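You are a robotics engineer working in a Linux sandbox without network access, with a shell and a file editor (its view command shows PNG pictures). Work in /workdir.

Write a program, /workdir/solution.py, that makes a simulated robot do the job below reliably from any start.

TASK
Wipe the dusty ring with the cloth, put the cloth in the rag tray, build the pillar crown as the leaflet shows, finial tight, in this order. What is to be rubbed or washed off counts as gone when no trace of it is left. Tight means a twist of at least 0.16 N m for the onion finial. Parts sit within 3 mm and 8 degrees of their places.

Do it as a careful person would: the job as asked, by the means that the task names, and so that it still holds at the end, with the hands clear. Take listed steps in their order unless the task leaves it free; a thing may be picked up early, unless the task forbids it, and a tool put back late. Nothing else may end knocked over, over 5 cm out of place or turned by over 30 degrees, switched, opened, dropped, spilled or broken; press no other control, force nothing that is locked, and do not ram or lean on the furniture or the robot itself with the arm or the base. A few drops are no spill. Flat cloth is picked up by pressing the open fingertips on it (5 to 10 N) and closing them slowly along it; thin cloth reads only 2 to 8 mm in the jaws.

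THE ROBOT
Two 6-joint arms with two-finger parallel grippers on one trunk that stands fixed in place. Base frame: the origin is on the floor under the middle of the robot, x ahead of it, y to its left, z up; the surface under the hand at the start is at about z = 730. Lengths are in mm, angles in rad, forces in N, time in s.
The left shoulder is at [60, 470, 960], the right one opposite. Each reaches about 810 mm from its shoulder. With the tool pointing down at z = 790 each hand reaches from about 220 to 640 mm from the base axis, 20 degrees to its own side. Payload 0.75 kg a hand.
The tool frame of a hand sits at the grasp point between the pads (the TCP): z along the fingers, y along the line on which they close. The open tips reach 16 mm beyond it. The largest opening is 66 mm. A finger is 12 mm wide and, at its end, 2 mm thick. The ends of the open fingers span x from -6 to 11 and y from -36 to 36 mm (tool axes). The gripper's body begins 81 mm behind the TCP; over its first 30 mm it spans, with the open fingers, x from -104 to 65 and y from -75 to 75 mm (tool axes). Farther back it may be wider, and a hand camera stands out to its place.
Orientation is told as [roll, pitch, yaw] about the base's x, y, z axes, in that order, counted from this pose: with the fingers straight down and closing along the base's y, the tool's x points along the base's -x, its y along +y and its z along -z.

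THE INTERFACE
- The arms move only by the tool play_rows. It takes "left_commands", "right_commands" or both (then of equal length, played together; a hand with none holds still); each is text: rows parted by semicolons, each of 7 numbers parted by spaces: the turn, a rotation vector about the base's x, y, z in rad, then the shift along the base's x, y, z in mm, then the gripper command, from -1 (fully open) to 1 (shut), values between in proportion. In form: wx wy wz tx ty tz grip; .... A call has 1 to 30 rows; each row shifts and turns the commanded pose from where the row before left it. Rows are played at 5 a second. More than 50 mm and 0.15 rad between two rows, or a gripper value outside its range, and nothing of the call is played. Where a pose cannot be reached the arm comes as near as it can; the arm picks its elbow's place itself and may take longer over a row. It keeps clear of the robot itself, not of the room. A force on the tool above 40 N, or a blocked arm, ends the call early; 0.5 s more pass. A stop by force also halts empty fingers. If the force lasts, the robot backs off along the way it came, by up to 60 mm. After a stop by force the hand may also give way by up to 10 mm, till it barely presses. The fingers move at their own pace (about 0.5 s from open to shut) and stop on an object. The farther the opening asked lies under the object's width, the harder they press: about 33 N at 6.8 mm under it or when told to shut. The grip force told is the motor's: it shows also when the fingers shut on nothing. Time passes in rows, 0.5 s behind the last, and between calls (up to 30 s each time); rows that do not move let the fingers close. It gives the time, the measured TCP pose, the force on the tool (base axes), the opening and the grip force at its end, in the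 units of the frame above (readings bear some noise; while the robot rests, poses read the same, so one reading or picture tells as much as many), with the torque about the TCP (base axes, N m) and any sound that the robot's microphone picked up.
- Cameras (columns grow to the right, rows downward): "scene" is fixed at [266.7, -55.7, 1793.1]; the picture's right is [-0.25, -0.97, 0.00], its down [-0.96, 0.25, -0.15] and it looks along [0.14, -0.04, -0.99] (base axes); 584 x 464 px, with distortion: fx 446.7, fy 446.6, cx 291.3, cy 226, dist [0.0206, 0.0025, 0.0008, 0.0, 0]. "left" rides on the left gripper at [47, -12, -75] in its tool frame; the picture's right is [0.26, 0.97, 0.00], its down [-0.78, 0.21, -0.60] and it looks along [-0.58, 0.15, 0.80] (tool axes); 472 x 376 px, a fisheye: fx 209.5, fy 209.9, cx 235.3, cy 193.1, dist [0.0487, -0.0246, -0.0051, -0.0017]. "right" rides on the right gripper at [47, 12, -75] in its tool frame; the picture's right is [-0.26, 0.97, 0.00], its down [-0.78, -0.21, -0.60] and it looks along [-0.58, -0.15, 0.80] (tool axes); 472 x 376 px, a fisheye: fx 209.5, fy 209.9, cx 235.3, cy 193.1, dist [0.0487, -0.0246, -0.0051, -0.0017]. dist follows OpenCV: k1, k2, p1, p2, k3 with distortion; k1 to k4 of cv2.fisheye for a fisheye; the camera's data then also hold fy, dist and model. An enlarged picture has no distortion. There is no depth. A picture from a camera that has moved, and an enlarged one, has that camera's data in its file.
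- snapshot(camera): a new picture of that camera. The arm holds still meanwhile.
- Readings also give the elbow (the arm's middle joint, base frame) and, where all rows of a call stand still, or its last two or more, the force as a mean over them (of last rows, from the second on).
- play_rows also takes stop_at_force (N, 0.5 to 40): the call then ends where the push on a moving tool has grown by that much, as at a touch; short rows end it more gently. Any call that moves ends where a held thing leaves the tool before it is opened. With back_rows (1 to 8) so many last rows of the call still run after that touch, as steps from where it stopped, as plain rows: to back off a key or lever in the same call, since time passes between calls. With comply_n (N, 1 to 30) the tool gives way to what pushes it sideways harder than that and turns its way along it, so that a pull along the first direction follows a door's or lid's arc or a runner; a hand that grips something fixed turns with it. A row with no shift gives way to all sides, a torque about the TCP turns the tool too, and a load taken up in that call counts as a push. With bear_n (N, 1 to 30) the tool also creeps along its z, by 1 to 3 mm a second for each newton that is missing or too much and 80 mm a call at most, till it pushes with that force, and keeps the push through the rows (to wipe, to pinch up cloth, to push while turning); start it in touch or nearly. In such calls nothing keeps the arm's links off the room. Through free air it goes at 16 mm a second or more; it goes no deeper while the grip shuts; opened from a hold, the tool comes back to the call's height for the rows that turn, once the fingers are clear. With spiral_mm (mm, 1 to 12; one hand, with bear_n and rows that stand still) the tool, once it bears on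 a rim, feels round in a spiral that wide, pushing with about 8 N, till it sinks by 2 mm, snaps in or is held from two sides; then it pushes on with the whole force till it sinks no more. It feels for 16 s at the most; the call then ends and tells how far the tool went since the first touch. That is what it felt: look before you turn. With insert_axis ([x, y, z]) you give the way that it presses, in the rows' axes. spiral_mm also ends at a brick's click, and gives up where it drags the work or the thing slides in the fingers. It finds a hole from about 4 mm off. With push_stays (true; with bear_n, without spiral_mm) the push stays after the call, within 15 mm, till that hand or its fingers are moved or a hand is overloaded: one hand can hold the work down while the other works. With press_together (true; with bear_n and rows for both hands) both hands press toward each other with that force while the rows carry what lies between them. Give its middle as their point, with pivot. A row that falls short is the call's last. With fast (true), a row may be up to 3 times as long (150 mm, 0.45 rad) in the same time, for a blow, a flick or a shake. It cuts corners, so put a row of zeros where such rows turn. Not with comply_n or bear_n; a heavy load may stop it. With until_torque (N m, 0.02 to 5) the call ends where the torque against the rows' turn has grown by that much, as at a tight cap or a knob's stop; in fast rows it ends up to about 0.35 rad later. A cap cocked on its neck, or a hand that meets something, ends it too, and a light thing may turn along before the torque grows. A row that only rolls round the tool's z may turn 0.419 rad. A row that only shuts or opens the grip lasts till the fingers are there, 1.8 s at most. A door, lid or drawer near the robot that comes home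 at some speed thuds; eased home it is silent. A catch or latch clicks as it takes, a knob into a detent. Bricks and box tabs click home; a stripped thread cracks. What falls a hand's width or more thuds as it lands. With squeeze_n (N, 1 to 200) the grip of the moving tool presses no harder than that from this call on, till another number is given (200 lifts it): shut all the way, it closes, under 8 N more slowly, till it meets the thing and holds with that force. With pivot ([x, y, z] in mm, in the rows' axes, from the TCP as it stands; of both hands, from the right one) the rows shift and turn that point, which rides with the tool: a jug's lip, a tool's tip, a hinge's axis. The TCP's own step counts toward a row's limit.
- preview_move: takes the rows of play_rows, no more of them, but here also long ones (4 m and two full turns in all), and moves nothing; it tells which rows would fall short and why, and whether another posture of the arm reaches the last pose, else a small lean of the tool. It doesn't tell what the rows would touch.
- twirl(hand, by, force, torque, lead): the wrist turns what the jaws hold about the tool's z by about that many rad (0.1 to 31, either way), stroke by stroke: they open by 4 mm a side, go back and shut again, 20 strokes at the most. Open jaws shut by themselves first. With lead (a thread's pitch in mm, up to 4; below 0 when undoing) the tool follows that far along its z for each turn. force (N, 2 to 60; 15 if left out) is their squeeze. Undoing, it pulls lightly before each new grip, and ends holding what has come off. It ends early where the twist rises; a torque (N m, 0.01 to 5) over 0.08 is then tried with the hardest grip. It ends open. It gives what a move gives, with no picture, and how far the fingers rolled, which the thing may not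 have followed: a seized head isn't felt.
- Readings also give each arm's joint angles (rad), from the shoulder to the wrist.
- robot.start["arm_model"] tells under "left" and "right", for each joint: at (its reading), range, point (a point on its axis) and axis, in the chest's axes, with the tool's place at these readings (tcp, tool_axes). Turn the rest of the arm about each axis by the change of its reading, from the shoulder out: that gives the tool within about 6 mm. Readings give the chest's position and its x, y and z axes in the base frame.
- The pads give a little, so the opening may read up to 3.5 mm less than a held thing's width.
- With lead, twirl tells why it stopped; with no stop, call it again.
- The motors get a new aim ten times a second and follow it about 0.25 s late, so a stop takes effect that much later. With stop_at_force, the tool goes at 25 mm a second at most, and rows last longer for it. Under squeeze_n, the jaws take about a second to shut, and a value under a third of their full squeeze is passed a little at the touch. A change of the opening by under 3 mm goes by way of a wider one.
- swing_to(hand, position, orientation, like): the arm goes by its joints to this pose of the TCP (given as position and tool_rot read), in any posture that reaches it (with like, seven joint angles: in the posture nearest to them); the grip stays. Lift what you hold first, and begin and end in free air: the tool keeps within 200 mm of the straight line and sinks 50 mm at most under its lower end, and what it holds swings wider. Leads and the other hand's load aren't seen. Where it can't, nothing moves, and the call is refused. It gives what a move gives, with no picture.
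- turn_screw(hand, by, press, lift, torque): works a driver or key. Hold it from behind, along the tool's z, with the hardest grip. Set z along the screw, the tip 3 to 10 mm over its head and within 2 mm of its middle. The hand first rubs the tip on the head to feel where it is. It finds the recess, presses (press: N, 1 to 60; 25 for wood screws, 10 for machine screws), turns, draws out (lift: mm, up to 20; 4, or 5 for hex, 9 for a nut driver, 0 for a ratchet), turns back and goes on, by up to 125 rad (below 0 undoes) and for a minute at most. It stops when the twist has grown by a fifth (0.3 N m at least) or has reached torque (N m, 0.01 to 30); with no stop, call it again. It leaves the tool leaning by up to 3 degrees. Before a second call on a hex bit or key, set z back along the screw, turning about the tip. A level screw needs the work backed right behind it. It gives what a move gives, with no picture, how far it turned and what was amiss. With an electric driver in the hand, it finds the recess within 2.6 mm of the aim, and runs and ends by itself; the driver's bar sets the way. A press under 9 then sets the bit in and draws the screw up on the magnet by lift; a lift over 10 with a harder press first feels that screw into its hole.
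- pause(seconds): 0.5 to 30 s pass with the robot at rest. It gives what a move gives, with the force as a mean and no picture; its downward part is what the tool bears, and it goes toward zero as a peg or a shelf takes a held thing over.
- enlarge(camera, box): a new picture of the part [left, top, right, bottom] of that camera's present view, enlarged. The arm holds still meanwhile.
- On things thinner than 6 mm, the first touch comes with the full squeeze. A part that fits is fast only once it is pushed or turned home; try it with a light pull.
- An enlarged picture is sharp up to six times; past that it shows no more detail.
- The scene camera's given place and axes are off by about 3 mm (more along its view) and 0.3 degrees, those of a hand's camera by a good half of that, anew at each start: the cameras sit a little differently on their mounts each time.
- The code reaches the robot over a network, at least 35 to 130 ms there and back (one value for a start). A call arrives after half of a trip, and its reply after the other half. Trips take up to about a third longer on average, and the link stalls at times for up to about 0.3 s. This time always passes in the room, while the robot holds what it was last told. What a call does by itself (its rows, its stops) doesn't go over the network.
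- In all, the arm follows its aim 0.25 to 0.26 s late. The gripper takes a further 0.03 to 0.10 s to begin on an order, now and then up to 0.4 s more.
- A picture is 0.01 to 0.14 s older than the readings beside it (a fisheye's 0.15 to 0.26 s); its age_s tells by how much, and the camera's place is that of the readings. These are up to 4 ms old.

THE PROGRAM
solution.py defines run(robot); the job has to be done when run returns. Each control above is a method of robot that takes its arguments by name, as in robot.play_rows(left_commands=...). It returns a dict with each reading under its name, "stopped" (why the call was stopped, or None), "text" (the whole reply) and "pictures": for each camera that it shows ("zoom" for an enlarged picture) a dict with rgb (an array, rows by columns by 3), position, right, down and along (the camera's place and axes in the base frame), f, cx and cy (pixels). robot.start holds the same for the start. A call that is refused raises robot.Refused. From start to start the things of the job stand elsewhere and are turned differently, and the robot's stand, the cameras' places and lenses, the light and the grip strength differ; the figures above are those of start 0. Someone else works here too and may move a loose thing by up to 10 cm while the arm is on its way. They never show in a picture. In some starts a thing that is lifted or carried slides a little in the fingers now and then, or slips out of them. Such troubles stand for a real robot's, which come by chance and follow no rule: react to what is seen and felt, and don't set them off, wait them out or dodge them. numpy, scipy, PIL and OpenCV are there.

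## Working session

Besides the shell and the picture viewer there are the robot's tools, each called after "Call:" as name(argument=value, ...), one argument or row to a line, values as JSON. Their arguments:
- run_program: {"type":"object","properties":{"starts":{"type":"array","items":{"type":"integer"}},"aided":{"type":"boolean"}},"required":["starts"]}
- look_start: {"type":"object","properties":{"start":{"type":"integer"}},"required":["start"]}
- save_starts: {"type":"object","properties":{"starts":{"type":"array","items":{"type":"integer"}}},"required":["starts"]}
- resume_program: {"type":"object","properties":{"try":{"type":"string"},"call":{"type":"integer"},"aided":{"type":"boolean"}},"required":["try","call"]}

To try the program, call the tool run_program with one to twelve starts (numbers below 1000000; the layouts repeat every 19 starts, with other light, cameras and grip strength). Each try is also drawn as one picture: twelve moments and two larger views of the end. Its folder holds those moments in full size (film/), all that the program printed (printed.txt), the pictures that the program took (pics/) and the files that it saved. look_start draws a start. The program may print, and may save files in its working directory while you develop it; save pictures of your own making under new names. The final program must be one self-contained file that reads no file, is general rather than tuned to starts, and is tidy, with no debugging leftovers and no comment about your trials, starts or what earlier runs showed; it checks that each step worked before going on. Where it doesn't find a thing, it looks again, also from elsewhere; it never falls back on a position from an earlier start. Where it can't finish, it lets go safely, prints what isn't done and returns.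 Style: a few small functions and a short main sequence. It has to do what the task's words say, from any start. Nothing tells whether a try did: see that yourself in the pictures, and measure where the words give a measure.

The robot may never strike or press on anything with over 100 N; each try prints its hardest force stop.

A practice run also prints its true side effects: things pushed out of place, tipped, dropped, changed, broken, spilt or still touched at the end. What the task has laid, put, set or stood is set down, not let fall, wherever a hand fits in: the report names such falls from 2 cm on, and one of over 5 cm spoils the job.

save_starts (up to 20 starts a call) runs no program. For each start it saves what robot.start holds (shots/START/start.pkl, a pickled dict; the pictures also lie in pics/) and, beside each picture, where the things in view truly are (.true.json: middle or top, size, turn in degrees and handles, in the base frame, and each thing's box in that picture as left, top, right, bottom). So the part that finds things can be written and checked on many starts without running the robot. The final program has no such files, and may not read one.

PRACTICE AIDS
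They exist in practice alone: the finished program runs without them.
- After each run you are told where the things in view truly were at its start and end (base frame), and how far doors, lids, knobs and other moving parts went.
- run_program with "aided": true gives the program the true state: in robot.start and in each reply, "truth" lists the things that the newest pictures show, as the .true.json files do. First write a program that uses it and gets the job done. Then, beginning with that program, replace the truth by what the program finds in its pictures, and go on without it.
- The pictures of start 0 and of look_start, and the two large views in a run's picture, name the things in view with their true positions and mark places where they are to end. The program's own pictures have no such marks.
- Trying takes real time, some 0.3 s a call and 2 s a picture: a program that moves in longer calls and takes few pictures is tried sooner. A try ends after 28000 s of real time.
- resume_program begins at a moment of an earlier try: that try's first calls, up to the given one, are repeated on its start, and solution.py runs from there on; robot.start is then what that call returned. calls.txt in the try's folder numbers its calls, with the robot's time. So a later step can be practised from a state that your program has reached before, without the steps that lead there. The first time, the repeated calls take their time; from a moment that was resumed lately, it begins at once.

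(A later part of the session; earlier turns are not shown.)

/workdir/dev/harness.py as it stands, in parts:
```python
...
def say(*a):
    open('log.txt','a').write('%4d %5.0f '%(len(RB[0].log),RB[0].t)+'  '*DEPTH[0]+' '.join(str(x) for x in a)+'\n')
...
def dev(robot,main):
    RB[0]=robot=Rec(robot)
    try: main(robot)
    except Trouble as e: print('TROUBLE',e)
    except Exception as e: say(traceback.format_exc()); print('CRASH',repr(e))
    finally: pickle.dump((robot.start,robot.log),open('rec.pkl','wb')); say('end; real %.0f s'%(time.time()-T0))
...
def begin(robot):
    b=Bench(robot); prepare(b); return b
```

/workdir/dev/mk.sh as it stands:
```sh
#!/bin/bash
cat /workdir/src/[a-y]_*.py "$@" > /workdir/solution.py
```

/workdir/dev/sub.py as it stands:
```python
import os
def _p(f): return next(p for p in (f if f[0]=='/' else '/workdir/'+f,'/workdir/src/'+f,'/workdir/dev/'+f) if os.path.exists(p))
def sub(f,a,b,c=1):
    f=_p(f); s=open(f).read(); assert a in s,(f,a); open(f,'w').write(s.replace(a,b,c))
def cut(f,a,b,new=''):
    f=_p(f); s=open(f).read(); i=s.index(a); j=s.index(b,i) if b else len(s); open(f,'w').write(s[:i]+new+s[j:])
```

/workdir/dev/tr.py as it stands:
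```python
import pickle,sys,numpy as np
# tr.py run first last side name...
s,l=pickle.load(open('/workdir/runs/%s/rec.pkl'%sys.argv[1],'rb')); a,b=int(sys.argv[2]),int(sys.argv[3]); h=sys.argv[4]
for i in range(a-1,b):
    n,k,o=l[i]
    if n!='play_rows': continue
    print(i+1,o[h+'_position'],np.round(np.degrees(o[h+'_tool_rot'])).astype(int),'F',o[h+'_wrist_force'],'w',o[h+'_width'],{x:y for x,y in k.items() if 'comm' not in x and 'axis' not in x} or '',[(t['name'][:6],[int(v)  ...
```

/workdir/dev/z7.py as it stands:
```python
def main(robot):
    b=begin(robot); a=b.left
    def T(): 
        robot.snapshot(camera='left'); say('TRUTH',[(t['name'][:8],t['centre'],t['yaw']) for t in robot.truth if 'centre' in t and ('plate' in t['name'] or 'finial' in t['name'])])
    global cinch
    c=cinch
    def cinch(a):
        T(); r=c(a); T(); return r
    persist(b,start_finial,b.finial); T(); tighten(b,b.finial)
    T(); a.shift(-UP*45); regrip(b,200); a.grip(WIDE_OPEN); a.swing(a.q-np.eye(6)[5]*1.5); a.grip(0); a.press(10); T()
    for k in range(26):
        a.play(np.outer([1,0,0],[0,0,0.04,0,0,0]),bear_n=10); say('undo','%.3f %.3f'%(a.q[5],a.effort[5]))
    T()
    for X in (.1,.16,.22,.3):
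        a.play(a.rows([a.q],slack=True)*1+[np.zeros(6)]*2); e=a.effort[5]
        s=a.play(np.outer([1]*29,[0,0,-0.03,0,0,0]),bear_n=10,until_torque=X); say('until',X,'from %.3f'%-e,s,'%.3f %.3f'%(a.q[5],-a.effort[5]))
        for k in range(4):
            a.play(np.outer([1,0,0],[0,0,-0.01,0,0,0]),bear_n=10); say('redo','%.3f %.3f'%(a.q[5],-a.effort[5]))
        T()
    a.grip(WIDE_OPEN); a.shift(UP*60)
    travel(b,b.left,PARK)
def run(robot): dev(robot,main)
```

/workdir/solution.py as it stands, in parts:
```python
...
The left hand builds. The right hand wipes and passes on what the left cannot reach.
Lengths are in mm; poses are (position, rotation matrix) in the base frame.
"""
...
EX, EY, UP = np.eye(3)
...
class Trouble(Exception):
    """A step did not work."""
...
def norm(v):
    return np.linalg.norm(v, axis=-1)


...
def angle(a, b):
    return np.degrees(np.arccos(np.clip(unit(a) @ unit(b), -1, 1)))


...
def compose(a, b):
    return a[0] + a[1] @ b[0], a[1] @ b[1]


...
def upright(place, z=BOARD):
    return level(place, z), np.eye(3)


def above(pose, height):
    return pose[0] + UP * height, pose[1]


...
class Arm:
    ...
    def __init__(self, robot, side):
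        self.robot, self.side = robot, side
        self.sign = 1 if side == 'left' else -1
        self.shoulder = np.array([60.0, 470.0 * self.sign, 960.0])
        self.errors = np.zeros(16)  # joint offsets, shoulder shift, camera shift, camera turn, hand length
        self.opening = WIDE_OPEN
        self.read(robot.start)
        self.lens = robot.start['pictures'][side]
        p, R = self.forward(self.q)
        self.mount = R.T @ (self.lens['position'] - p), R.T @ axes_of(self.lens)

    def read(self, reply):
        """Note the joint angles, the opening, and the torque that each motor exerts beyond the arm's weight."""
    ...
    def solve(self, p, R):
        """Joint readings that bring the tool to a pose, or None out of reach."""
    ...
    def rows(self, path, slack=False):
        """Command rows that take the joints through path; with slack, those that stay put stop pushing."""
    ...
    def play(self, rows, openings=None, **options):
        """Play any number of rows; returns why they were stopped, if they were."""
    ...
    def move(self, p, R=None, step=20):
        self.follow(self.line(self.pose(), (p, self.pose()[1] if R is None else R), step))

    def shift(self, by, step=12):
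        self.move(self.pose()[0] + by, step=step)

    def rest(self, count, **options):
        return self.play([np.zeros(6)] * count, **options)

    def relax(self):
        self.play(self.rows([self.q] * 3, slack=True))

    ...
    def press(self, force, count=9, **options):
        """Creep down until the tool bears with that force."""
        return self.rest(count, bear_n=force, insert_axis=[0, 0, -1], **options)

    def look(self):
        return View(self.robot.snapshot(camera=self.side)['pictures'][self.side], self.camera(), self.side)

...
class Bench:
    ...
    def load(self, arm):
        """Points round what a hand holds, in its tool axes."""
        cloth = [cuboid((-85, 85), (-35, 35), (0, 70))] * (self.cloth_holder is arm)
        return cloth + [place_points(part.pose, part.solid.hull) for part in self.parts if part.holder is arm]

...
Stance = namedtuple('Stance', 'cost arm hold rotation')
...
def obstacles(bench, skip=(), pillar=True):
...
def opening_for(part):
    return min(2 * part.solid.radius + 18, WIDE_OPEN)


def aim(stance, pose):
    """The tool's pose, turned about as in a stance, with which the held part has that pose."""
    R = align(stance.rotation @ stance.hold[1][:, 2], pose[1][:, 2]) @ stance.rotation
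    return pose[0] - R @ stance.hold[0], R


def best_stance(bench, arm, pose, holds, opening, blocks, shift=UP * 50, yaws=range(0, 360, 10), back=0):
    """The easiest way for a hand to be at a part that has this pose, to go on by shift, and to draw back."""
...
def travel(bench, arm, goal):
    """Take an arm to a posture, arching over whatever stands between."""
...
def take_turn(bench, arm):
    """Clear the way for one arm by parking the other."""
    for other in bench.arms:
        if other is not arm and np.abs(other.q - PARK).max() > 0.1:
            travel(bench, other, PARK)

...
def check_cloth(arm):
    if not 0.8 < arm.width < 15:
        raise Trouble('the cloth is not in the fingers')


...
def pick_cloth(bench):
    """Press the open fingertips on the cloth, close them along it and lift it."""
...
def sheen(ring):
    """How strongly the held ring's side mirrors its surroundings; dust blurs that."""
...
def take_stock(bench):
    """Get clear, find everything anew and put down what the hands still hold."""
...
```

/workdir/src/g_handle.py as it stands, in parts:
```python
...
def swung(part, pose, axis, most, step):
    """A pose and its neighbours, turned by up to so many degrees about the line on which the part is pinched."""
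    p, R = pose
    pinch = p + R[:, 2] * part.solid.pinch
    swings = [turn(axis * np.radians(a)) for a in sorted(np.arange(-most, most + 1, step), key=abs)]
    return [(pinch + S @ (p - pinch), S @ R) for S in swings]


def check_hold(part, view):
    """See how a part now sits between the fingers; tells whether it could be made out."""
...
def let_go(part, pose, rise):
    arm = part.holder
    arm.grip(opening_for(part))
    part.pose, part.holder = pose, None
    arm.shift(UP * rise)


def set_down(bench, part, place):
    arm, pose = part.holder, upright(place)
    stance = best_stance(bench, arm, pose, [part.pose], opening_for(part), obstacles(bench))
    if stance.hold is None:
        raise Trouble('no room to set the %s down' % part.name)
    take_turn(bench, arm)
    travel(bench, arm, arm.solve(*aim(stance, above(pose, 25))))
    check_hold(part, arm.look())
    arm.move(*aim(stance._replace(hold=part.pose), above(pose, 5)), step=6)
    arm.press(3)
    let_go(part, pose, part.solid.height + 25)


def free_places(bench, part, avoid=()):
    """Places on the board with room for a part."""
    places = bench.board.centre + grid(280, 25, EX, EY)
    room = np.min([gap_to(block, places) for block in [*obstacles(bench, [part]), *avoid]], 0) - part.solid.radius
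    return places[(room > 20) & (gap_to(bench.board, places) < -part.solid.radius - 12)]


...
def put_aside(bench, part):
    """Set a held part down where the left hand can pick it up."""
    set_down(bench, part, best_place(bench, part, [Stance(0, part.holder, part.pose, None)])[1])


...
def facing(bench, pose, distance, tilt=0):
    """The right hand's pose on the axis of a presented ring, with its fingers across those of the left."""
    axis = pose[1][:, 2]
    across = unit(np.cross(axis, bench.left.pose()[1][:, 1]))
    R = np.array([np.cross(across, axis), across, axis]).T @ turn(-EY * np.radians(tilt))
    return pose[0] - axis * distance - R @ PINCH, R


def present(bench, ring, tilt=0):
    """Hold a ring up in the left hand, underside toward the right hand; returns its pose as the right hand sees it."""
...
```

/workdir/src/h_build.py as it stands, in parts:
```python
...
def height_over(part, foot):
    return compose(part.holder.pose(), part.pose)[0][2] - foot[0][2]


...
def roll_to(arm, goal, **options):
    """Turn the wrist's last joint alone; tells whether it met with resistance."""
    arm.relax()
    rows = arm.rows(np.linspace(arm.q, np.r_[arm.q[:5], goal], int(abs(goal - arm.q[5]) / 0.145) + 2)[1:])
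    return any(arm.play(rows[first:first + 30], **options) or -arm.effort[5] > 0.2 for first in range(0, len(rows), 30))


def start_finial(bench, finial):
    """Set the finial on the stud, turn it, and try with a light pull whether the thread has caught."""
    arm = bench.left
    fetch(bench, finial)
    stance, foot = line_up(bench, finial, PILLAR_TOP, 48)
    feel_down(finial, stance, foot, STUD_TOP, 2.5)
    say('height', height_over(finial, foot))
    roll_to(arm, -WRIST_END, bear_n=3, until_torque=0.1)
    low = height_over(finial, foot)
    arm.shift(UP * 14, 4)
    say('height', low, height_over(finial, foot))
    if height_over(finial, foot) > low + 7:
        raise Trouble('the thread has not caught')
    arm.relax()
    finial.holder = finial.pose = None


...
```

```bash
cd /workdir && python3 dev/tr.py 041_start40 322 332 left finial plate| cut -c1-200; echo; python3 dev/tr.py 041_start45 344 353 left finial plate| cut -c1-200; grep -B12 -A3 "height 138" runs/041_start45/log.txt | cut -c1-200;  python3 dev/tr.py 041_start54 313 319 left finial plate| cut -c1-200; grep -B3 -A1 "height 144.9" runs/041_start54/log.txt | cut -c1-200
```

```text
322 [471.8, 138.2, 927.5] [   0   -2 -122] F [-3.2, 2.2, 2.4] w 38.3  [('pillar', [474, 142, 816], 0), ('onion ', [473, 142, 926], 1)]
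323 [472.6, 138.0, 920.5] [   1   -3 -122] F [-2.5, 2.0, 6.2] w 38.5 {'bear_n': 5} [('pillar', [474, 142, 816], 0), ('onion ', [474, 142, 920], 0)]
324 [472.6, 138.0, 920.6] [   1   -2 -122] F [12.9, -10.0, 3.1] w 38.5  [('pillar', [474, 142, 816], 0), ('onion ', [474, 142, 920], 0)]
325 [472.9, 138.9, 919.6] [  3   0 160] F [-7.6, 6.9, 1.2] w 38.6 {'bear_n': 3, 'until_torque': 0.1} [('pillar', [475, 140, 816], 0), ('onion ', [475, 140, 919], 0)]
326 [471.0, 139.4, 927.0] [  3  -1 159] F [-15.7, 12.3, -22.8] w 38.6  [('pillar', [472, 141, 823], 1), ('onion ', [473, 141, 926], 1)]
327 [471.2, 139.2, 927.3] [  3  -1 159] F [-14.8, 10.2, -22.7] w 38.6 {'squeeze_n': 200} [('pillar', [473, 141, 824], 1), ('onion ', [474, 141, 927], 1)]
328 [471.3, 139.1, 927.5] [  3  -1 159] F [-11.6, 10.4, -21.3] w 38.6 {'squeeze_n': 200} [('pillar', [473, 141, 824], 1), ('onion ', [474, 141, 927], 1)]
329 [471.4, 138.9, 927.9] [  3   0 159] F [-12.4, 8.6, -21.8] w 38.6  [('pillar', [473, 141, 824], 0), ('onion ', [474, 140, 927], 0)]
330 [471.9, 138.7, 928.8] [  3   0 159] F [-6.4, 4.5, -18.4] w 38.6  [('pillar', [474, 140, 825], 0), ('onion ', [474, 140, 928], 0)]
331 [468.1, 140.9, 930.6] [  3  -2 159] F [-23.2, 18.5, -20.7] w 38.6  [('pillar', [469, 144, 827], 1), ('onion ', [471, 142, 930], 1)]
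332 [455.8, 147.6, 920.1] [  -2   -5 -167] F [-11.1, 9.3, -3.9] w 38.3  [('pillar', [457, 151, 817], 0), ('onion ', [457, 150, 920], 0)]

344 [454.6, 127.0, 922.4] [  -2    2 -113] F [-4.9, 4.2, 6.0] w 38.2 {'bear_n': 5} [('pillar', [454, 120, 816], 0), ('onion ', [453, 121, 924], 2)]
345 [454.9, 125.3, 914.3] [  -2    2 -113] F [7.3, -7.5, 5.4] w 36.3 {'bear_n': 6, 'spiral_mm': 4} [('pillar', [454, 120, 816], 0), ('onion ', [454, 120, 920], 0)]
346 [454.9, 125.4, 914.3] [  -2    2 -113] F [8.7, -7.4, 4.1] w 36.3  [('pillar', [454, 120, 816], 0), ('onion ', [454, 120, 920], 0)]
347 [455.2, 125.2, 913.8] [  -1    2 -113] F [8.5, -6.3, 15.9] w 36.8 {'bear_n': 11} [('pillar', [454, 120, 816], 0), ('onion ', [454, 120, 920], 0)]
348 [455.5, 124.4, 914.5] [  -1    2 -113] F [-10.7, 9.8, -8.4] w 36.8  [('pillar', [454, 120, 816], 0), ('onion ', [454, 120, 920], 0)]
349 [460.3, 121.9, 913.0] [  0   0 156] F [-12.7, 11.5, 3.6] w 36.3 {'bear_n': 3, 'until_torque': 0.1} [('pillar', [459, 117, 816], 0), ('onion ', [459, 117, 919], 0)]
350 [459.6, 122.3, 919.8] [  0   0 155] F [-12.3, 10.6, -22.6] w 36.3  [('pillar', [458, 118, 823], 0), ('onion ', [459, 117, 926], 0)]
351 [459.0, 123.3, 913.3] [  0  -1 155] F [-5.8, 5.3, -2.2] w 36.3  [('pillar', [458, 118, 816], 0), ('onion ', [458, 118, 919], 0)]
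352 [459.6, 122.6, 914.8] [  0  -1 155] F [-13.5, 11.2, -4.7] w 66.1  [('pillar', [458, 118, 816], 0), ('onion ', [458, 118, 919], 0)]
353 [458.0, 119.4, 917.5] [ 1  1 18] F [2.3, -3.0, 4.2] w 66.1  [('pillar', [458, 118, 816], 0), ('onion ', [458, 118, 919], 0)]
 339   845      zoom q0.46 [460.  126.3 744.7] moved [-0.3 -0.   2.1] lean [-0.1  0.1] vs true [6.9 5.5 3.2] tilt 0
 340   851     move l [459.2 128.3 948.1] err [ 0.9 -0.7  0.4] calls 1 E [-0.3 -3.8  1.2 -0.1 -0.4 -0.1] w 38.4
 341   853     move l [459.2 128.3 944.1] err [-0.4  0.5  2.6] calls 1 E [-0.3 -3.9  1.2 -0.  -0.5 -0. ] w 38.4
 342   855     move l [459.2 128.3 940.1] err [ 0.1 -0.3 -0.5] calls 1 E [-0.3  2.1  1.7  0.1 -0.5  0.1] w 38.4
 343   856     move l [459.2 128.3 935.6] err [-0.2  0.3 -3.1] calls 1 E [-0.3  1.9  1.4 -0.1 -0.3 -0. ] w 38.4
 344   858     press 5 {} went [ 0.7 -0.  -5.9] E [-0.2  3.9  2.5 -0.   0.1 -0. ] w 38.2 []
 345   867     STOP stopped in row 9 (left hand): it sank and bears again, or is held from two sides; the commanded pose is now the measured one
 345   867     TEXT the left tool went since the first touch: [0.2, -1.4, -7.5]
 346   868     press 6 {'spiral_mm': 4} went [ 0.3 -1.7 -8.1] E [-0.1  0.8  1.9  0.1 -0.1  0. ] w 36.3 []
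 347   870     press 11 {} went [ 0.3 -0.2 -0.4] E [ 0.   5.5  4.5  0.  -0.4 -0. ] w 36.8 []
 347   870     height 139.02179935650815
 350   878     move l [465.4 123.5 931.5] err [-0.7  0.4 -7.3] calls 1 E [-0.  -9.9 -7.6 -0.   0.4 -0.1] w 36.3
 350   878     height 138.3863965087304 145.12167361704678
 351   879   tighten
 355   891     fit r26h67 q0.41 [462.7 125.4 887.2] moved [ 2.4 -0.9  4.2] lean [ 0. -0.] vs true [4.7 7.4 1.7] tilt 0
 356   893     move l [462.7 125.4 920.2] err [ 0.2 -0.9 -1. ] calls 1 E [-0.5  1.5 -2.   0.   0.4 -0. ] w 66.1
313 [453.5, 131.4, 925.1] [  0   4 -93] F [1.5, -2.4, 4.9] w 38.9  [('pillar', [451, 131, 816], 0), ('onion ', [452, 130, 926], 2)]
314 [452.8, 131.6, 918.7] [  0   4 -93] F [1.7, -2.2, 8.4] w 38.9 {'bear_n': 5} [('pillar', [452, 130, 816], 0), ('onion ', [452, 130, 920], 0)]
315 [452.9, 131.3, 920.4] [  0   4 -93] F [-9.9, 8.6, -6.8] w 38.9  [('pillar', [452, 130, 816], 0), ('onion ', [452, 130, 921], 0)]
316 [454.3, 130.1, 918.1] [ -3  -1 155] F [-19.5, 15.0, -2.9] w 38.9 {'bear_n': 3, 'until_torque': 0.1} [('pillar', [453, 129, 816], 0), ('onion ', [453, 129, 919], 0)]
317 [452.2, 132.1, 920.6] [ -3  -2 155] F [-10.3, 8.9, -24.0] w 38.9  [('pillar', [450, 132, 819], 0), ('onion ', [451, 132, 922], 0)]
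318 [451.5, 133.3, 918.1] [ -3  -2 155] F [-5.4, 5.3, 0.2] w 38.9  [('pillar', [450, 133, 816], 0), ('onion ', [450, 133, 919], 0)]
319 [451.5, 133.3, 918.1] [ -3  -2 155] F [-9.0, 9.1, -1.9] w 65.8  [('pillar', [450, 133, 816], 0), ('onion ', [450, 133, 919], 0)]
 314   751     press 5 {} went [-0.7  0.2 -6.4] E [-0.3  4.   2.8  0.  -0.2  0. ] w 38.9 []
 314   751     height 145.37804770154332
 317   758     move l [451.1 130.7 936.8] err [ -2.2   2.  -11.6] calls 1 E [ -0.4 -10.1  -7.6   0.1   0.4  -0. ] w 38.9
 317   758     height 144.95338961785 147.39753638373656
 318   759   tighten
```

```bash
cd /workdir && python3 - <<'E'
import pickle
for s in (40,53,45,47,48,54):
    st,l=pickle.load(open('/workdir/runs/041_start%d/rec.pkl'%s,'rb'))
    print(s,max(o.get('left_finger_force',0) for n,k,o in l),max(o.get('right_finger_force',0) for n,k,o in l))
E
cat > /tmp/e5.py <<'E'
exec(open('/workdir/dev/sub.py').read())
cut('h_build.py',"    low = height_over(finial, foot)\n","    arm.relax()\n    finial.holder","""    arm.shift(UP * 10, 4)
    say('height', height_over(finial, foot), arm.effort)
    if arm.effort[2] > -4.5:
        raise Trouble('the thread has not caught')
""")
cut('g_handle.py','def set_down','def free_places','''def low_hold(part):
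    """The part's hold, swung back so far that the palm will stay off the board, which then rights the part."""
    return min(swung(part, part.pose, EY, 60, 3), key=lambda hold: max(angle(hold[1][:, 2], -UP), 51))


def set_down(bench, part, place):
    arm, pose = part.holder, upright(place)
    stance = best_stance(bench, arm, pose, [low_hold(part)], opening_for(part), obstacles(bench))
    if stance.hold is None:
        raise Trouble('no room to set the %s down' % part.name)
    take_turn(bench, arm)
    travel(bench, arm, arm.solve(*aim(stance, above(pose, 30))))
    check_hold(part, arm.look())
    stance = stance._replace(hold=low_hold(part))
    sag = part.solid.radius * norm(np.cross(stance.hold[1][:, 2], part.pose[1][:, 2]))
    arm.move(*aim(stance, above(pose, 5 + sag)), step=6)
    arm.press(3 + sag / 3)
    let_go(part, pose, part.solid.height + 25)


''')
sub('g_handle.py',"[Stance(0, part.holder, part.pose, None)]","[Stance(0, part.holder, low_hold(part), None)]")
E
python3 /tmp/e5.py; python3 - <<'E'
import pickle
L=[0,1,2,4,5,6,8,12,13,14,15,17]
V=[('raw',22,22,7),('raw',16,16,7),('comp',20,20,7),('comp',15,15,7),('comp',10,10,7),('comp',15,15,2),('comp',15,15,12),('comp',25,8,7),('comp',10,10,12),('comp',20,20,0),('comp',25,0,7),('comp',22,22,-6)]
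D={}
for s,v in zip(L,V):
    st=pickle.load(open(f'/workdir/shots/{s}/start.pkl','rb')); D[tuple(round(x) for x in st['pictures']['scene']['position'])]=v
print(D)
open('/workdir/dev/z9.py','w').write('VAR='+repr(D)+'''
def main(robot):
    key=min(VAR,key=lambda k:norm(np.subtract(k,robot.start['pictures']['scene']['position']))); kind,ra,rb,depth=VAR[key]
    bench=begin(robot); ring=bench.rings[0]; left,right=bench.arms
    def first(bench):
        pose = present(bench, ring)
        offset = pose[0] - compose(left.pose(), ring.pose)[0]
        right.move(*facing(bench, pose, 100))
        pick_cloth(bench)
        travel(bench, right, right.solve(*facing(bench, pose, 100)))
        return offset
    try: offset=first(bench)
    except Trouble: take_stock(bench); offset=first(bench)
    out=[]
    def note():
        s=sheen(ring); out.append((round(s*100),round(angle(ring.pose[1][:,2],-UP)),np.round(ring.pose[0]+ring.pose[1][:,2]*10)[[0,2]].astype(int).tolist(),left.width)); say(out[-1]); return s
    note(); n=0
    try:
      for k in range(6):
        p,R=compose(left.pose(),ring.pose); pose=(p+offset,R)
        p,Rr=facing(bench,pose,-depth); right.move(p,Rr)
        a=left.pose()[1][:,1]; b=np.cross(R[:,2],a)
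        C=[min(1,k/3,(30-k)/2)*(ra*a*np.cos(np.radians(36*k))+rb*b*np.sin(np.radians(36*k))) for k in range(31)]
        if kind=='raw': right.play(np.c_[np.zeros((30,3)),np.diff(C,axis=0)])
        else: right.play(right.rows([right.solve(p+c,Rr) for c in C[1:]]))
        right.move(*facing(bench, pose, 100), step=25); check_cloth(right); left.rest(1)
        if note()>0.08: break
    finally: print(VAR[key],'grip',max(o.get('left_finger_force',0) for n,k,o in robot.log),out)
def run(robot): dev(robot,main)
''')
E
dev/mk.sh dev/harness.py dev/z9.py; python3 -c "
import ast;ast.parse(open('/workdir/solution.py').read())"
```

```text
40 33.8 33.7
53 23.4 18.7
45 25.7 25.5
47 33.5 32.9
48 33.8 33.0
54 33.7 33.4
{(267, -56, 1793): ('raw', 22, 22, 7), (24, -237, 2048): ('raw', 16, 16, 7), (147, 66, 1775): ('comp', 20, 20, 7), (190, 99, 1773): ('comp', 15, 15, 7), (237, 152, 1802): ('comp', 10, 10, 7), (244, -114, 1788): ('comp', 15, 15, 2), (110, 81, 2104): ('comp', 15, 15, 12), (224, -201, 1768): ('comp', 25, 8, 7), (240, -271, 1720): ('comp', 10, 10, 12), (157, -72, 1758): ('comp', 20, 20, 0), (44, -114, 1757): ('comp', 25, 0, 7), (83, -131, 1746): ('comp', 22, 22, -6)}
```

Call:
run_program(
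  starts=[0,1,2,4,5,6,8,12,13,14,15,17],
  aided=true,
)

```text
start 0: the program ran to its end; ended at 210 s after 85 calls; force stops 0; side effects: crown ring low is still touched; crown rag is still touched; picture: runs/042_start0/film.png
truly, at the start (base frame, mm): cloth middle [552.0, -411.0, 741.0]; dusty ring middle [403.0, 56.0, 754.0], turned -9.0 degrees; rag tray top [383.0, -180.0, 746.0], turned -90.0 degrees; pillar plate middle [568.0, 40.0, 816.0], turned -23.0 degrees; brass band middle [362.0, -63.0, 750.0], turned -113.0 degrees; ribbed globe middle [467.0, 287.0, 764.0], turned -10.0 degrees; brass band middle [330.0, 9.0, 750.0], turned 115.0 degrees; bright ring middle [565.0, 178.0, 754.0], turned 52.0 degrees; onion finial middle [582.0, -251.0, 775.0], turned 90.0 degrees; rag tray middle [383.0, -180.0, 754.0], turned -90.0 degrees; green job board middle [463.0, 10.0, 736.0], turned -90.0 degrees
truly, at the end (base frame, mm): cloth middle [393.0, -125.0, 962.0]; dusty ring middle [374.0, -12.0, 938.0], turned 159.0 degrees; rag tray top [383.0, -180.0, 746.0], turned -90.0 degrees; pillar plate middle [568.0, 40.0, 816.0], turned -23.0 degrees; brass band middle [362.0, -63.0, 750.0], turned -113.0 degrees; ribbed globe middle [467.0, 287.0, 764.0], turned -10.0 degrees; brass band middle [330.0, 9.0, 750.0], turned 115.0 degrees; bright ring middle [565.0, 178.0, 754.0], turned 52.0 degrees; onion finial middle [582.0, -251.0, 775.0], turned 90.0 degrees; green job board middle [463.0, 10.0, 736.0], turned -90.0 degrees; rag tray middle [383.0, -180.0, 754.0], turned -90.0 degrees
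('raw', 22, 22, 7) grip 33.7 [(2, 44, [4, 12], 58.7), (2, 31, [4, 11], 58.7), (12, 21, [3, 12], 58.7)]

start 1: the program ran to its end; ended at 222 s after 92 calls; force stops 0; side effects: crown ring low is still touched; crown rag is still touched; picture: runs/042_start1/film.png
truly, at the start (base frame, mm): cloth middle [552.0, -311.0, 741.0]; dusty ring middle [464.0, 176.0, 754.0], turned 95.0 degrees; rag tray top [378.0, 15.0, 746.0], turned -4.0 degrees; pillar plate middle [551.0, 28.0, 816.0], turned 97.0 degrees; brass band middle [560.0, 327.0, 750.0], turned 74.0 degrees; ribbed globe middle [500.0, 256.0, 764.0], turned -20.0 degrees; brass band middle [632.0, 139.0, 750.0], turned -1.0 degrees; bright ring middle [477.0, 368.0, 754.0], turned 162.0 degrees; onion finial middle [590.0, -121.0, 775.0], turned 128.0 degrees; rag tray middle [378.0, 15.0, 754.0], turned -4.0 degrees; green job board middle [463.0, 109.0, 736.0], turned -90.0 degrees
truly, at the end (base frame, mm): cloth middle [422.0, -104.0, 954.0]; dusty ring middle [392.0, 1.0, 919.0], turned 166.0 degrees; rag tray top [378.0, 15.0, 746.0], turned -4.0 degrees; pillar plate middle [551.0, 28.0, 816.0], turned 97.0 degrees; brass band middle [560.0, 327.0, 750.0], turned 74.0 degrees; ribbed globe middle [500.0, 256.0, 764.0], turned -20.0 degrees; brass band middle [632.0, 139.0, 750.0], turned -1.0 degrees; bright ring middle [477.0, 368.0, 754.0], turned 162.0 degrees; onion finial middle [590.0, -121.0, 775.0], turned 128.0 degrees; rag tray middle [378.0, 15.0, 754.0], turned -4.0 degrees; green job board middle [463.0, 109.0, 736.0], turned -90.0 degrees; leaflet middle [812.0, 93.0, 863.0], turned -94.0 degrees
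('raw', 16, 16, 7) grip 33.7 [(2, 42, [3, 10], 58.6), (2, 41, [3, 10], 58.6), (3, 41, [3, 10], 58.6), (22, 42, [3, 11], 58.6)]

start 2: the program ran to its end; ended at 205 s after 84 calls; force stops 0; side effects: crown ring low is still touched; crown rag is still touched; picture: runs/042_start2/film.png
truly, at the start (base frame, mm): cloth middle [502.0, -261.0, 741.0]; dusty ring middle [395.0, 283.0, 754.0], turned 12.0 degrees; rag tray top [333.0, -30.0, 746.0], turned -90.0 degrees; pillar plate middle [525.0, 112.0, 816.0], turned 100.0 degrees; brass band middle [383.0, 99.0, 750.0], turned 84.0 degrees; ribbed globe middle [345.0, 380.0, 764.0], turned 90.0 degrees; brass band middle [484.0, 214.0, 750.0], turned -87.0 degrees; bright ring middle [448.0, 449.0, 751.0], turned 141.0 degrees; onion finial middle [481.0, -30.0, 775.0], turned 111.0 degrees; rag tray middle [333.0, -30.0, 754.0], turned -90.0 degrees; green job board middle [413.0, 160.0, 736.0], turned -90.0 degrees
truly, at the end (base frame, mm): cloth middle [418.0, -107.0, 965.0]; dusty ring middle [386.0, -12.0, 921.0], turned -31.0 degrees; rag tray top [333.0, -30.0, 746.0], turned -90.0 degrees; pillar plate middle [525.0, 112.0, 816.0], turned 100.0 degrees; brass band middle [383.0, 99.0, 750.0], turned 84.0 degrees; ribbed globe middle [345.0, 380.0, 764.0], turned 90.0 degrees; bright ring middle [448.0, 449.0, 751.0], turned 141.0 degrees; onion finial middle [481.0, -30.0, 775.0], turned 111.0 degrees; rag tray middle [333.0, -30.0, 754.0], turned -90.0 degrees; green job board middle [413.0, 160.0, 736.0], turned -90.0 degrees; leaflet middle [775.0, 173.0, 863.0], turned -100.0 degrees
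('comp', 20, 20, 7) grip 23.1 [(2, 44, [2, 11], 58.9), (3, 44, [2, 11], 58.9), (22, 45, [2, 11], 58.9)]

start 4: the program ran to its end; ended at 246 s after 105 calls; force stops 0; side effects: crown ring low is still touched; crown rag is still touched; picture: runs/042_start4/film.png
truly, at the start (base frame, mm): cloth middle [502.0, -311.0, 741.0]; dusty ring middle [431.0, 264.0, 754.0], turned -17.0 degrees; rag tray top [333.0, -80.0, 746.0], turned -90.0 degrees; pillar plate middle [503.0, 80.0, 816.0], turned -90.0 degrees; brass band middle [400.0, 136.0, 750.0], turned 57.0 degrees; ribbed globe middle [327.0, 145.0, 764.0], turned -154.0 degrees; brass band middle [561.0, 302.0, 750.0], turned 165.0 degrees; bright ring middle [347.0, 318.0, 754.0], turned -165.0 degrees; onion finial middle [563.0, -113.0, 775.0], turned -12.0 degrees; rag tray middle [333.0, -80.0, 754.0], turned -90.0 degrees; green job board middle [413.0, 110.0, 736.0], turned -90.0 degrees
truly, at the end (base frame, mm): cloth middle [409.0, -109.0, 1029.0]; dusty ring middle [378.0, -6.0, 988.0], turned 151.0 degrees; rag tray top [333.0, -80.0, 746.0], turned -90.0 degrees; pillar plate middle [503.0, 80.0, 816.0], turned -90.0 degrees; ribbed globe middle [327.0, 145.0, 764.0], turned -154.0 degrees; brass band middle [561.0, 302.0, 750.0], turned 165.0 degrees; bright ring middle [347.0, 318.0, 754.0], turned -165.0 degrees; onion finial middle [563.0, -113.0, 775.0], turned -12.0 degrees; rag tray middle [333.0, -80.0, 754.0], turned -90.0 degrees; green job board middle [413.0, 110.0, 736.0], turned -90.0 degrees; leaflet middle [766.0, 132.0, 863.0], turned -92.0 degrees
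('comp', 15, 15, 7) grip 27.6 [(1, 44, [6, 12], 58.7), (1, 44, [6, 12], 58.7), (2, 44, [6, 12], 58.7), (2, 44, [6, 12], 58.7), (3, 44, [6, 12], 58.7), (16, 44, [6, 13], 58.7)]

start 5: the program ran to its end; ended at 274 s after 123 calls; force stops 0; side effects: crown ring low is still touched; crown rag is still touched; picture: runs/042_start5/film.png
truly, at the start (base frame, mm): cloth middle [552.0, -311.0, 741.0]; dusty ring middle [558.0, 65.0, 754.0], turned -15.0 degrees; rag tray top [451.0, -90.0, 746.0], turned -81.0 degrees; pillar plate middle [574.0, 216.0, 816.0], turned -95.0 degrees; brass band middle [303.0, 80.0, 750.0], turned -56.0 degrees; ribbed globe middle [404.0, 175.0, 764.0], turned -178.0 degrees; brass band middle [545.0, 338.0, 750.0], turned 72.0 degrees; bright ring middle [332.0, 272.0, 754.0], turned 61.0 degrees; onion finial middle [608.0, -55.0, 775.0], turned -97.0 degrees; green job board middle [457.0, 84.0, 736.0], turned -90.0 degrees; rag tray middle [451.0, -90.0, 754.0], turned -81.0 degrees
truly, at the end (base frame, mm): cloth middle [422.0, -117.0, 961.0]; dusty ring middle [391.0, -16.0, 922.0], turned -122.0 degrees; rag tray top [451.0, -90.0, 746.0], turned -81.0 degrees; pillar plate middle [574.0, 216.0, 816.0], turned -95.0 degrees; brass band middle [303.0, 80.0, 750.0], turned -56.0 degrees; ribbed globe middle [404.0, 175.0, 764.0], turned -178.0 degrees; brass band middle [545.0, 338.0, 750.0], turned 72.0 degrees; bright ring middle [332.0, 272.0, 754.0], turned 61.0 degrees; onion finial middle [608.0, -55.0, 775.0], turned -97.0 degrees; rag tray middle [451.0, -90.0, 754.0], turned -81.0 degrees; green job board middle [457.0, 84.0, 736.0], turned -90.0 degrees; leaflet middle [791.0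, 123.0, 863.0], turned -95.0 degrees
('comp', 10, 10, 7) grip 24.5 [(2, 45, [5, 10], 59.0), (2, 44, [5, 11], 59.0), (2, 46, [5, 10], 59.0), (2, 45, [5, 11], 59.0), (2, 45, [5, 10], 59.0), (2, 45, [5, 11], 59.0), (2, 45, [5, 10], 59.0)]

start 6: the program ran to its end; ended at 267 s after 112 calls; force stops 0; side effects: crown ring low is still touched; crown rag is still touched; picture: runs/042_start6/film.png
truly, at the start (base frame, mm): cloth middle [552.0, -311.0, 741.0]; dusty ring middle [462.0, 187.0, 754.0], turned -167.0 degrees; rag tray top [376.0, -89.0, 746.0], turned -90.0 degrees; pillar plate middle [570.0, 52.0, 816.0], turned -36.0 degrees; brass band middle [323.0, 294.0, 750.0], turned -84.0 degrees; ribbed globe middle [611.0, 271.0, 764.0], turned 51.0 degrees; brass band middle [559.0, 190.0, 750.0], turned -160.0 degrees; bright ring middle [371.0, 48.0, 754.0], turned 78.0 degrees; onion finial middle [588.0, -121.0, 775.0], turned -70.0 degrees; rag tray middle [376.0, -89.0, 754.0], turned -90.0 degrees; green job board middle [457.0, 101.0, 736.0], turned -90.0 degrees
truly, at the end (base frame, mm): cloth middle [418.0, -103.0, 950.0]; dusty ring middle [386.0, -6.0, 916.0], turned 101.0 degrees; rag tray top [376.0, -89.0, 746.0], turned -90.0 degrees; pillar plate middle [570.0, 52.0, 816.0], turned -36.0 degrees; brass band middle [323.0, 294.0, 750.0], turned -84.0 degrees; ribbed globe middle [611.0, 271.0, 764.0], turned 51.0 degrees; brass band middle [559.0, 190.0, 750.0], turned -160.0 degrees; bright ring middle [371.0, 48.0, 754.0], turned 78.0 degrees; onion finial middle [588.0, -121.0, 775.0], turned -70.0 degrees; rag tray middle [376.0, -89.0, 754.0], turned -90.0 degrees; green job board middle [457.0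, 101.0, 736.0], turned -90.0 degrees; leaflet middle [782.0, 65.0, 863.0], turned -90.0 degrees
('comp', 15, 15, 2) grip 33.5 [(2, 44, [3, 11], 58.9), (2, 44, [3, 11], 58.9), (2, 44, [3, 11], 58.9), (2, 44, [3, 11], 58.9), (2, 44, [3, 11], 58.9), (2, 44, [3, 11], 58.9), (4, 44, [3, 11], 58.9)]

start 8: the program ran to its end; ended at 228 s after 90 calls; force stops 0; side effects: crown ring low is still touched; crown rag is still touched; picture: runs/042_start8/film.png
truly, at the start (base frame, mm): cloth middle [552.0, -261.0, 741.0]; dusty ring middle [368.0, 187.0, 754.0], turned 60.0 degrees; rag tray top [365.0, 45.0, 746.0], turned 88.0 degrees; pillar plate middle [554.0, 134.0, 816.0], turned -143.0 degrees; brass band middle [574.0, 276.0, 750.0], turned -102.0 degrees; ribbed globe middle [330.0, 283.0, 764.0], turned 112.0 degrees; brass band middle [394.0, 363.0, 750.0], turned 112.0 degrees; bright ring middle [529.0, 389.0, 754.0], turned -159.0 degrees; onion finial middle [512.0, -89.0, 775.0], turned 0.0 degrees; rag tray middle [365.0, 45.0, 754.0], turned 88.0 degrees; green job board middle [455.0, 155.0, 736.0], turned -90.0 degrees
truly, at the end (base frame, mm): cloth middle [417.0, -114.0, 960.0]; dusty ring middle [388.0, -12.0, 921.0], turned 22.0 degrees; rag tray top [365.0, 45.0, 746.0], turned 88.0 degrees; pillar plate middle [554.0, 134.0, 816.0], turned -143.0 degrees; brass band middle [574.0, 276.0, 750.0], turned -102.0 degrees; ribbed globe middle [330.0, 283.0, 764.0], turned 112.0 degrees; brass band middle [394.0, 363.0, 750.0], turned 112.0 degrees; bright ring middle [529.0, 389.0, 754.0], turned -159.0 degrees; onion finial middle [512.0, -89.0, 775.0], turned 0.0 degrees; rag tray middle [365.0, 45.0,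 754.0], turned 88.0 degrees; green job board middle [455.0, 155.0, 736.0], turned -90.0 degrees
('comp', 15, 15, 12) grip 23.6 [(2, 44, [3, 11], 58.6), (2, 44, [3, 11], 58.6), (4, 44, [3, 11], 58.6), (22, 44, [3, 11], 58.6)]

start 12: the program ran to its end; ended at 255 s after 106 calls; force stops 0; side effects: crown ring low is still touched; crown rag is still touched; picture: runs/042_start12/film.png
truly, at the start (base frame, mm): cloth middle [552.0, -411.0, 741.0]; dusty ring middle [422.0, 60.0, 754.0], turned -108.0 degrees; rag tray top [439.0, -176.0, 746.0], turned -90.0 degrees; pillar plate middle [571.0, 65.0, 816.0], turned 62.0 degrees; brass band middle [317.0, 102.0, 750.0], turned -39.0 degrees; ribbed globe middle [324.0, 13.0, 764.0], turned 136.0 degrees; brass band middle [562.0, 246.0, 750.0], turned 57.0 degrees; bright ring middle [487.0, 204.0, 754.0], turned 13.0 degrees; onion finial middle [606.0, -174.0, 775.0], turned 38.0 degrees; rag tray middle [439.0, -176.0, 754.0], turned -90.0 degrees; green job board middle [465.0, 19.0, 736.0], turned -90.0 degrees
truly, at the end (base frame, mm): cloth middle [406.0, -117.0, 951.0]; dusty ring middle [381.0, -11.0, 919.0], turned -136.0 degrees; rag tray top [439.0, -176.0, 746.0], turned -90.0 degrees; pillar plate middle [571.0, 65.0, 816.0], turned 62.0 degrees; brass band middle [317.0, 102.0, 750.0], turned -39.0 degrees; ribbed globe middle [324.0, 13.0, 764.0], turned 136.0 degrees; brass band middle [562.0, 246.0, 750.0], turned 57.0 degrees; bright ring middle [487.0, 204.0, 754.0], turned 13.0 degrees; onion finial middle [606.0, -174.0, 775.0], turned 38.0 degrees; green job board middle [465.0, 19.0, 736.0], turned -90.0 degrees; rag tray middle [439.0, -176.0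, 754.0], turned -90.0 degrees; leaflet middle [812.0, -22.0, 863.0], turned -86.0 degrees
('comp', 25, 8, 7) grip 33.4 [(2, 41, [3, 9], 59.0), (2, 41, [3, 9], 59.0), (2, 41, [3, 9], 59.0), (2, 41, [3, 9], 59.0), (3, 41, [3, 9], 59.0), (24, 41, [3, 10], 59.0)]

start 13: the program ran to its end; ended at 234 s after 98 calls; force stops 0; side effects: crown ring low is still touched; crown rag is still touched; picture: runs/042_start13/film.png
truly, at the start (base frame, mm): cloth middle [552.0, -311.0, 741.0]; dusty ring middle [439.0, 101.0, 754.0], turned -68.0 degrees; rag tray top [390.0, -51.0, 746.0], turned 5.0 degrees; pillar plate middle [596.0, 143.0, 816.0], turned 88.0 degrees; brass band middle [466.0, 236.0, 750.0], turned 60.0 degrees; ribbed globe middle [627.0, 321.0, 764.0], turned -75.0 degrees; brass band middle [388.0, 343.0, 750.0], turned -2.0 degrees; bright ring middle [315.0, 256.0, 754.0], turned -137.0 degrees; onion finial middle [616.0, -111.0, 775.0], turned 71.0 degrees; rag tray middle [390.0, -51.0, 754.0], turned 5.0 degrees; green job board middle [461.0, 117.0, 736.0], turned -91.0 degrees
truly, at the end (base frame, mm): cloth middle [419.0, -113.0, 974.0]; dusty ring middle [386.0, -12.0, 939.0], turned -165.0 degrees; rag tray top [390.0, -51.0, 746.0], turned 5.0 degrees; pillar plate middle [596.0, 143.0, 816.0], turned 88.0 degrees; ribbed globe middle [627.0, 321.0, 764.0], turned -75.0 degrees; brass band middle [388.0, 343.0, 750.0], turned -2.0 degrees; bright ring middle [315.0, 256.0, 754.0], turned -137.0 degrees; onion finial middle [616.0, -111.0, 775.0], turned 71.0 degrees; rag tray middle [390.0, -51.0, 754.0], turned 5.0 degrees; green job board middle [461.0, 117.0, 736.0], turned -91.0 degrees
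('comp', 10, 10, 12) grip 20.6 [(2, 44, [3, 10], 58.7), (2, 44, [3, 10], 58.7), (3, 44, [3, 10], 58.7), (3, 44, [3, 10], 58.7), (23, 45, [3, 10], 58.7)]

start 14: the program ran to its end; ended at 222 s after 85 calls; force stops 0; side effects: crown ring low is still touched; crown rag is still touched; picture: runs/042_start14/film.png
truly, at the start (base frame, mm): cloth middle [502.0, -261.0, 741.0]; dusty ring middle [470.0, 262.0, 754.0], turned 160.0 degrees; rag tray top [333.0, -30.0, 746.0], turned -90.0 degrees; pillar plate middle [473.0, 144.0, 816.0], turned 83.0 degrees; brass band middle [333.0, 110.0, 750.0], turned -20.0 degrees; ribbed globe middle [447.0, 425.0, 764.0], turned 32.0 degrees; brass band middle [342.0, 305.0, 750.0], turned -70.0 degrees; bright ring middle [549.0, 397.0, 754.0], turned 154.0 degrees; onion finial middle [592.0, 229.0, 775.0], turned -90.0 degrees; rag tray middle [333.0, -30.0, 754.0], turned -90.0 degrees; green job board middle [413.0, 160.0, 736.0], turned -90.0 degrees
truly, at the end (base frame, mm): cloth middle [420.0, -100.0, 1005.0]; dusty ring middle [392.0, -8.0, 968.0], turned -19.0 degrees; rag tray top [333.0, -30.0, 746.0], turned -90.0 degrees; pillar plate middle [473.0, 144.0, 816.0], turned 82.0 degrees; brass band middle [333.0, 110.0, 750.0], turned -20.0 degrees; ribbed globe middle [447.0, 425.0, 764.0], turned 32.0 degrees; brass band middle [342.0, 305.0, 750.0], turned -71.0 degrees; bright ring middle [549.0, 397.0, 754.0], turned 154.0 degrees; onion finial middle [592.0, 229.0, 775.0], turned -90.0 degrees; rag tray middle [333.0, -30.0, 754.0], turned -90.0 degrees; green job board middle [413.0, 160.0, 736.0], turned -90.0 degrees; leaflet middle [779.0, 143.0, 863.0], turned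 -90.0 degrees
('comp', 20, 20, 0) grip 33.7 [(2, 44, [4, 10], 58.5), (3, 44, [4, 10], 58.5), (25, 44, [4, 10], 58.5)]

start 15: the program ran to its end; ended at 331 s after 143 calls; force stops 0; side effects: crown ring low is still touched; crown rag is still touched; picture: runs/042_start15/film.png
truly, at the start (base frame, mm): cloth middle [552.0, -311.0, 741.0]; dusty ring middle [392.0, 95.0, 754.0], turned 81.0 degrees; rag tray top [383.0, -80.0, 746.0], turned -90.0 degrees; pillar plate middle [580.0, 73.0, 816.0], turned -154.0 degrees; brass band middle [300.0, 145.0, 750.0], turned 117.0 degrees; ribbed globe middle [576.0, 292.0, 764.0], turned -103.0 degrees; brass band middle [477.0, 200.0, 750.0], turned -23.0 degrees; bright ring middle [339.0, 273.0, 754.0], turned 116.0 degrees; onion finial middle [597.0, -187.0, 771.0], turned -48.0 degrees; rag tray middle [383.0, -80.0, 754.0], turned -90.0 degrees; green job board middle [463.0, 110.0, 736.0], turned -90.0 degrees
truly, at the end (base frame, mm): cloth middle [423.0, -111.0, 979.0]; dusty ring middle [391.0, -11.0, 939.0], turned 16.0 degrees; rag tray top [383.0, -80.0, 746.0], turned -90.0 degrees; pillar plate middle [580.0, 73.0, 816.0], turned -154.0 degrees; brass band middle [300.0, 145.0, 750.0], turned 117.0 degrees; ribbed globe middle [576.0, 292.0, 764.0], turned -103.0 degrees; brass band middle [477.0, 200.0, 750.0], turned -23.0 degrees; bright ring middle [339.0, 273.0, 754.0], turned 116.0 degrees; onion finial middle [597.0, -187.0, 771.0], turned -48.0 degrees; rag tray middle [383.0, -80.0, 754.0], turned -90.0 degrees; green job board middle [463.0, 110.0, 736.0], turned -90.0 degrees; leaflet middle [775.0, 132.0, 863.0], turned -90.0 degrees
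('comp', 25, 0, 7) grip 26.7 [(2, 44, [4, 11], 58.5), (2, 44, [4, 11], 58.5), (2, 44, [4, 11], 58.5), (2, 44, [4, 11], 58.5), (2, 44, [4, 11], 58.5), (3, 44, [4, 11], 58.5), (2, 44, [4, 11], 58.5)]

start 17: the program ran to its end; ended at 290 s after 115 calls; force stops 0; side effects: crown ring low is still touched; crown rag is still touched; picture: runs/042_start17/film.png
truly, at the start (base frame, mm): cloth middle [552.0, -361.0, 741.0]; dusty ring middle [367.0, 278.0, 754.0], turned 90.0 degrees; rag tray top [384.0, -90.0, 746.0], turned -96.0 degrees; pillar plate middle [599.0, 107.0, 816.0], turned -93.0 degrees; brass band middle [474.0, 328.0, 750.0], turned -28.0 degrees; ribbed globe middle [602.0, 273.0, 764.0], turned 138.0 degrees; brass band middle [418.0, 86.0, 750.0], turned -20.0 degrees; bright ring middle [335.0, 39.0, 754.0], turned -171.0 degrees; onion finial middle [606.0, -120.0, 775.0], turned -173.0 degrees; rag tray middle [384.0, -90.0, 754.0], turned -96.0 degrees; green job board middle [463.0, 60.0, 736.0], turned -90.0 degrees
truly, at the end (base frame, mm): cloth middle [422.0, -102.0, 957.0]; dusty ring middle [388.0, -9.0, 919.0], turned -128.0 degrees; rag tray top [384.0, -90.0, 746.0], turned -96.0 degrees; pillar plate middle [599.0, 107.0, 816.0], turned -93.0 degrees; brass band middle [474.0, 328.0, 750.0], turned -28.0 degrees; ribbed globe middle [602.0, 273.0, 764.0], turned 138.0 degrees; brass band middle [418.0, 86.0, 750.0], turned -20.0 degrees; bright ring middle [335.0, 39.0, 754.0], turned -171.0 degrees; onion finial middle [606.0, -120.0, 775.0], turned -173.0 degrees; rag tray middle [384.0, -90.0, 754.0], turned -96.0 degrees; green job board middle [463.0, 60.0, 736.0], turned -90.0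 degrees; leaflet middle [815.0, 63.0, 863.0], turned -98.0 degrees
('comp', 22, 22, -6) grip 33.4 [(2, 44, [4, 12], 58.9), (2, 44, [4, 12], 58.9), (4, 44, [4, 12], 58.9), (20, 44, [3, 12], 58.9)]
```

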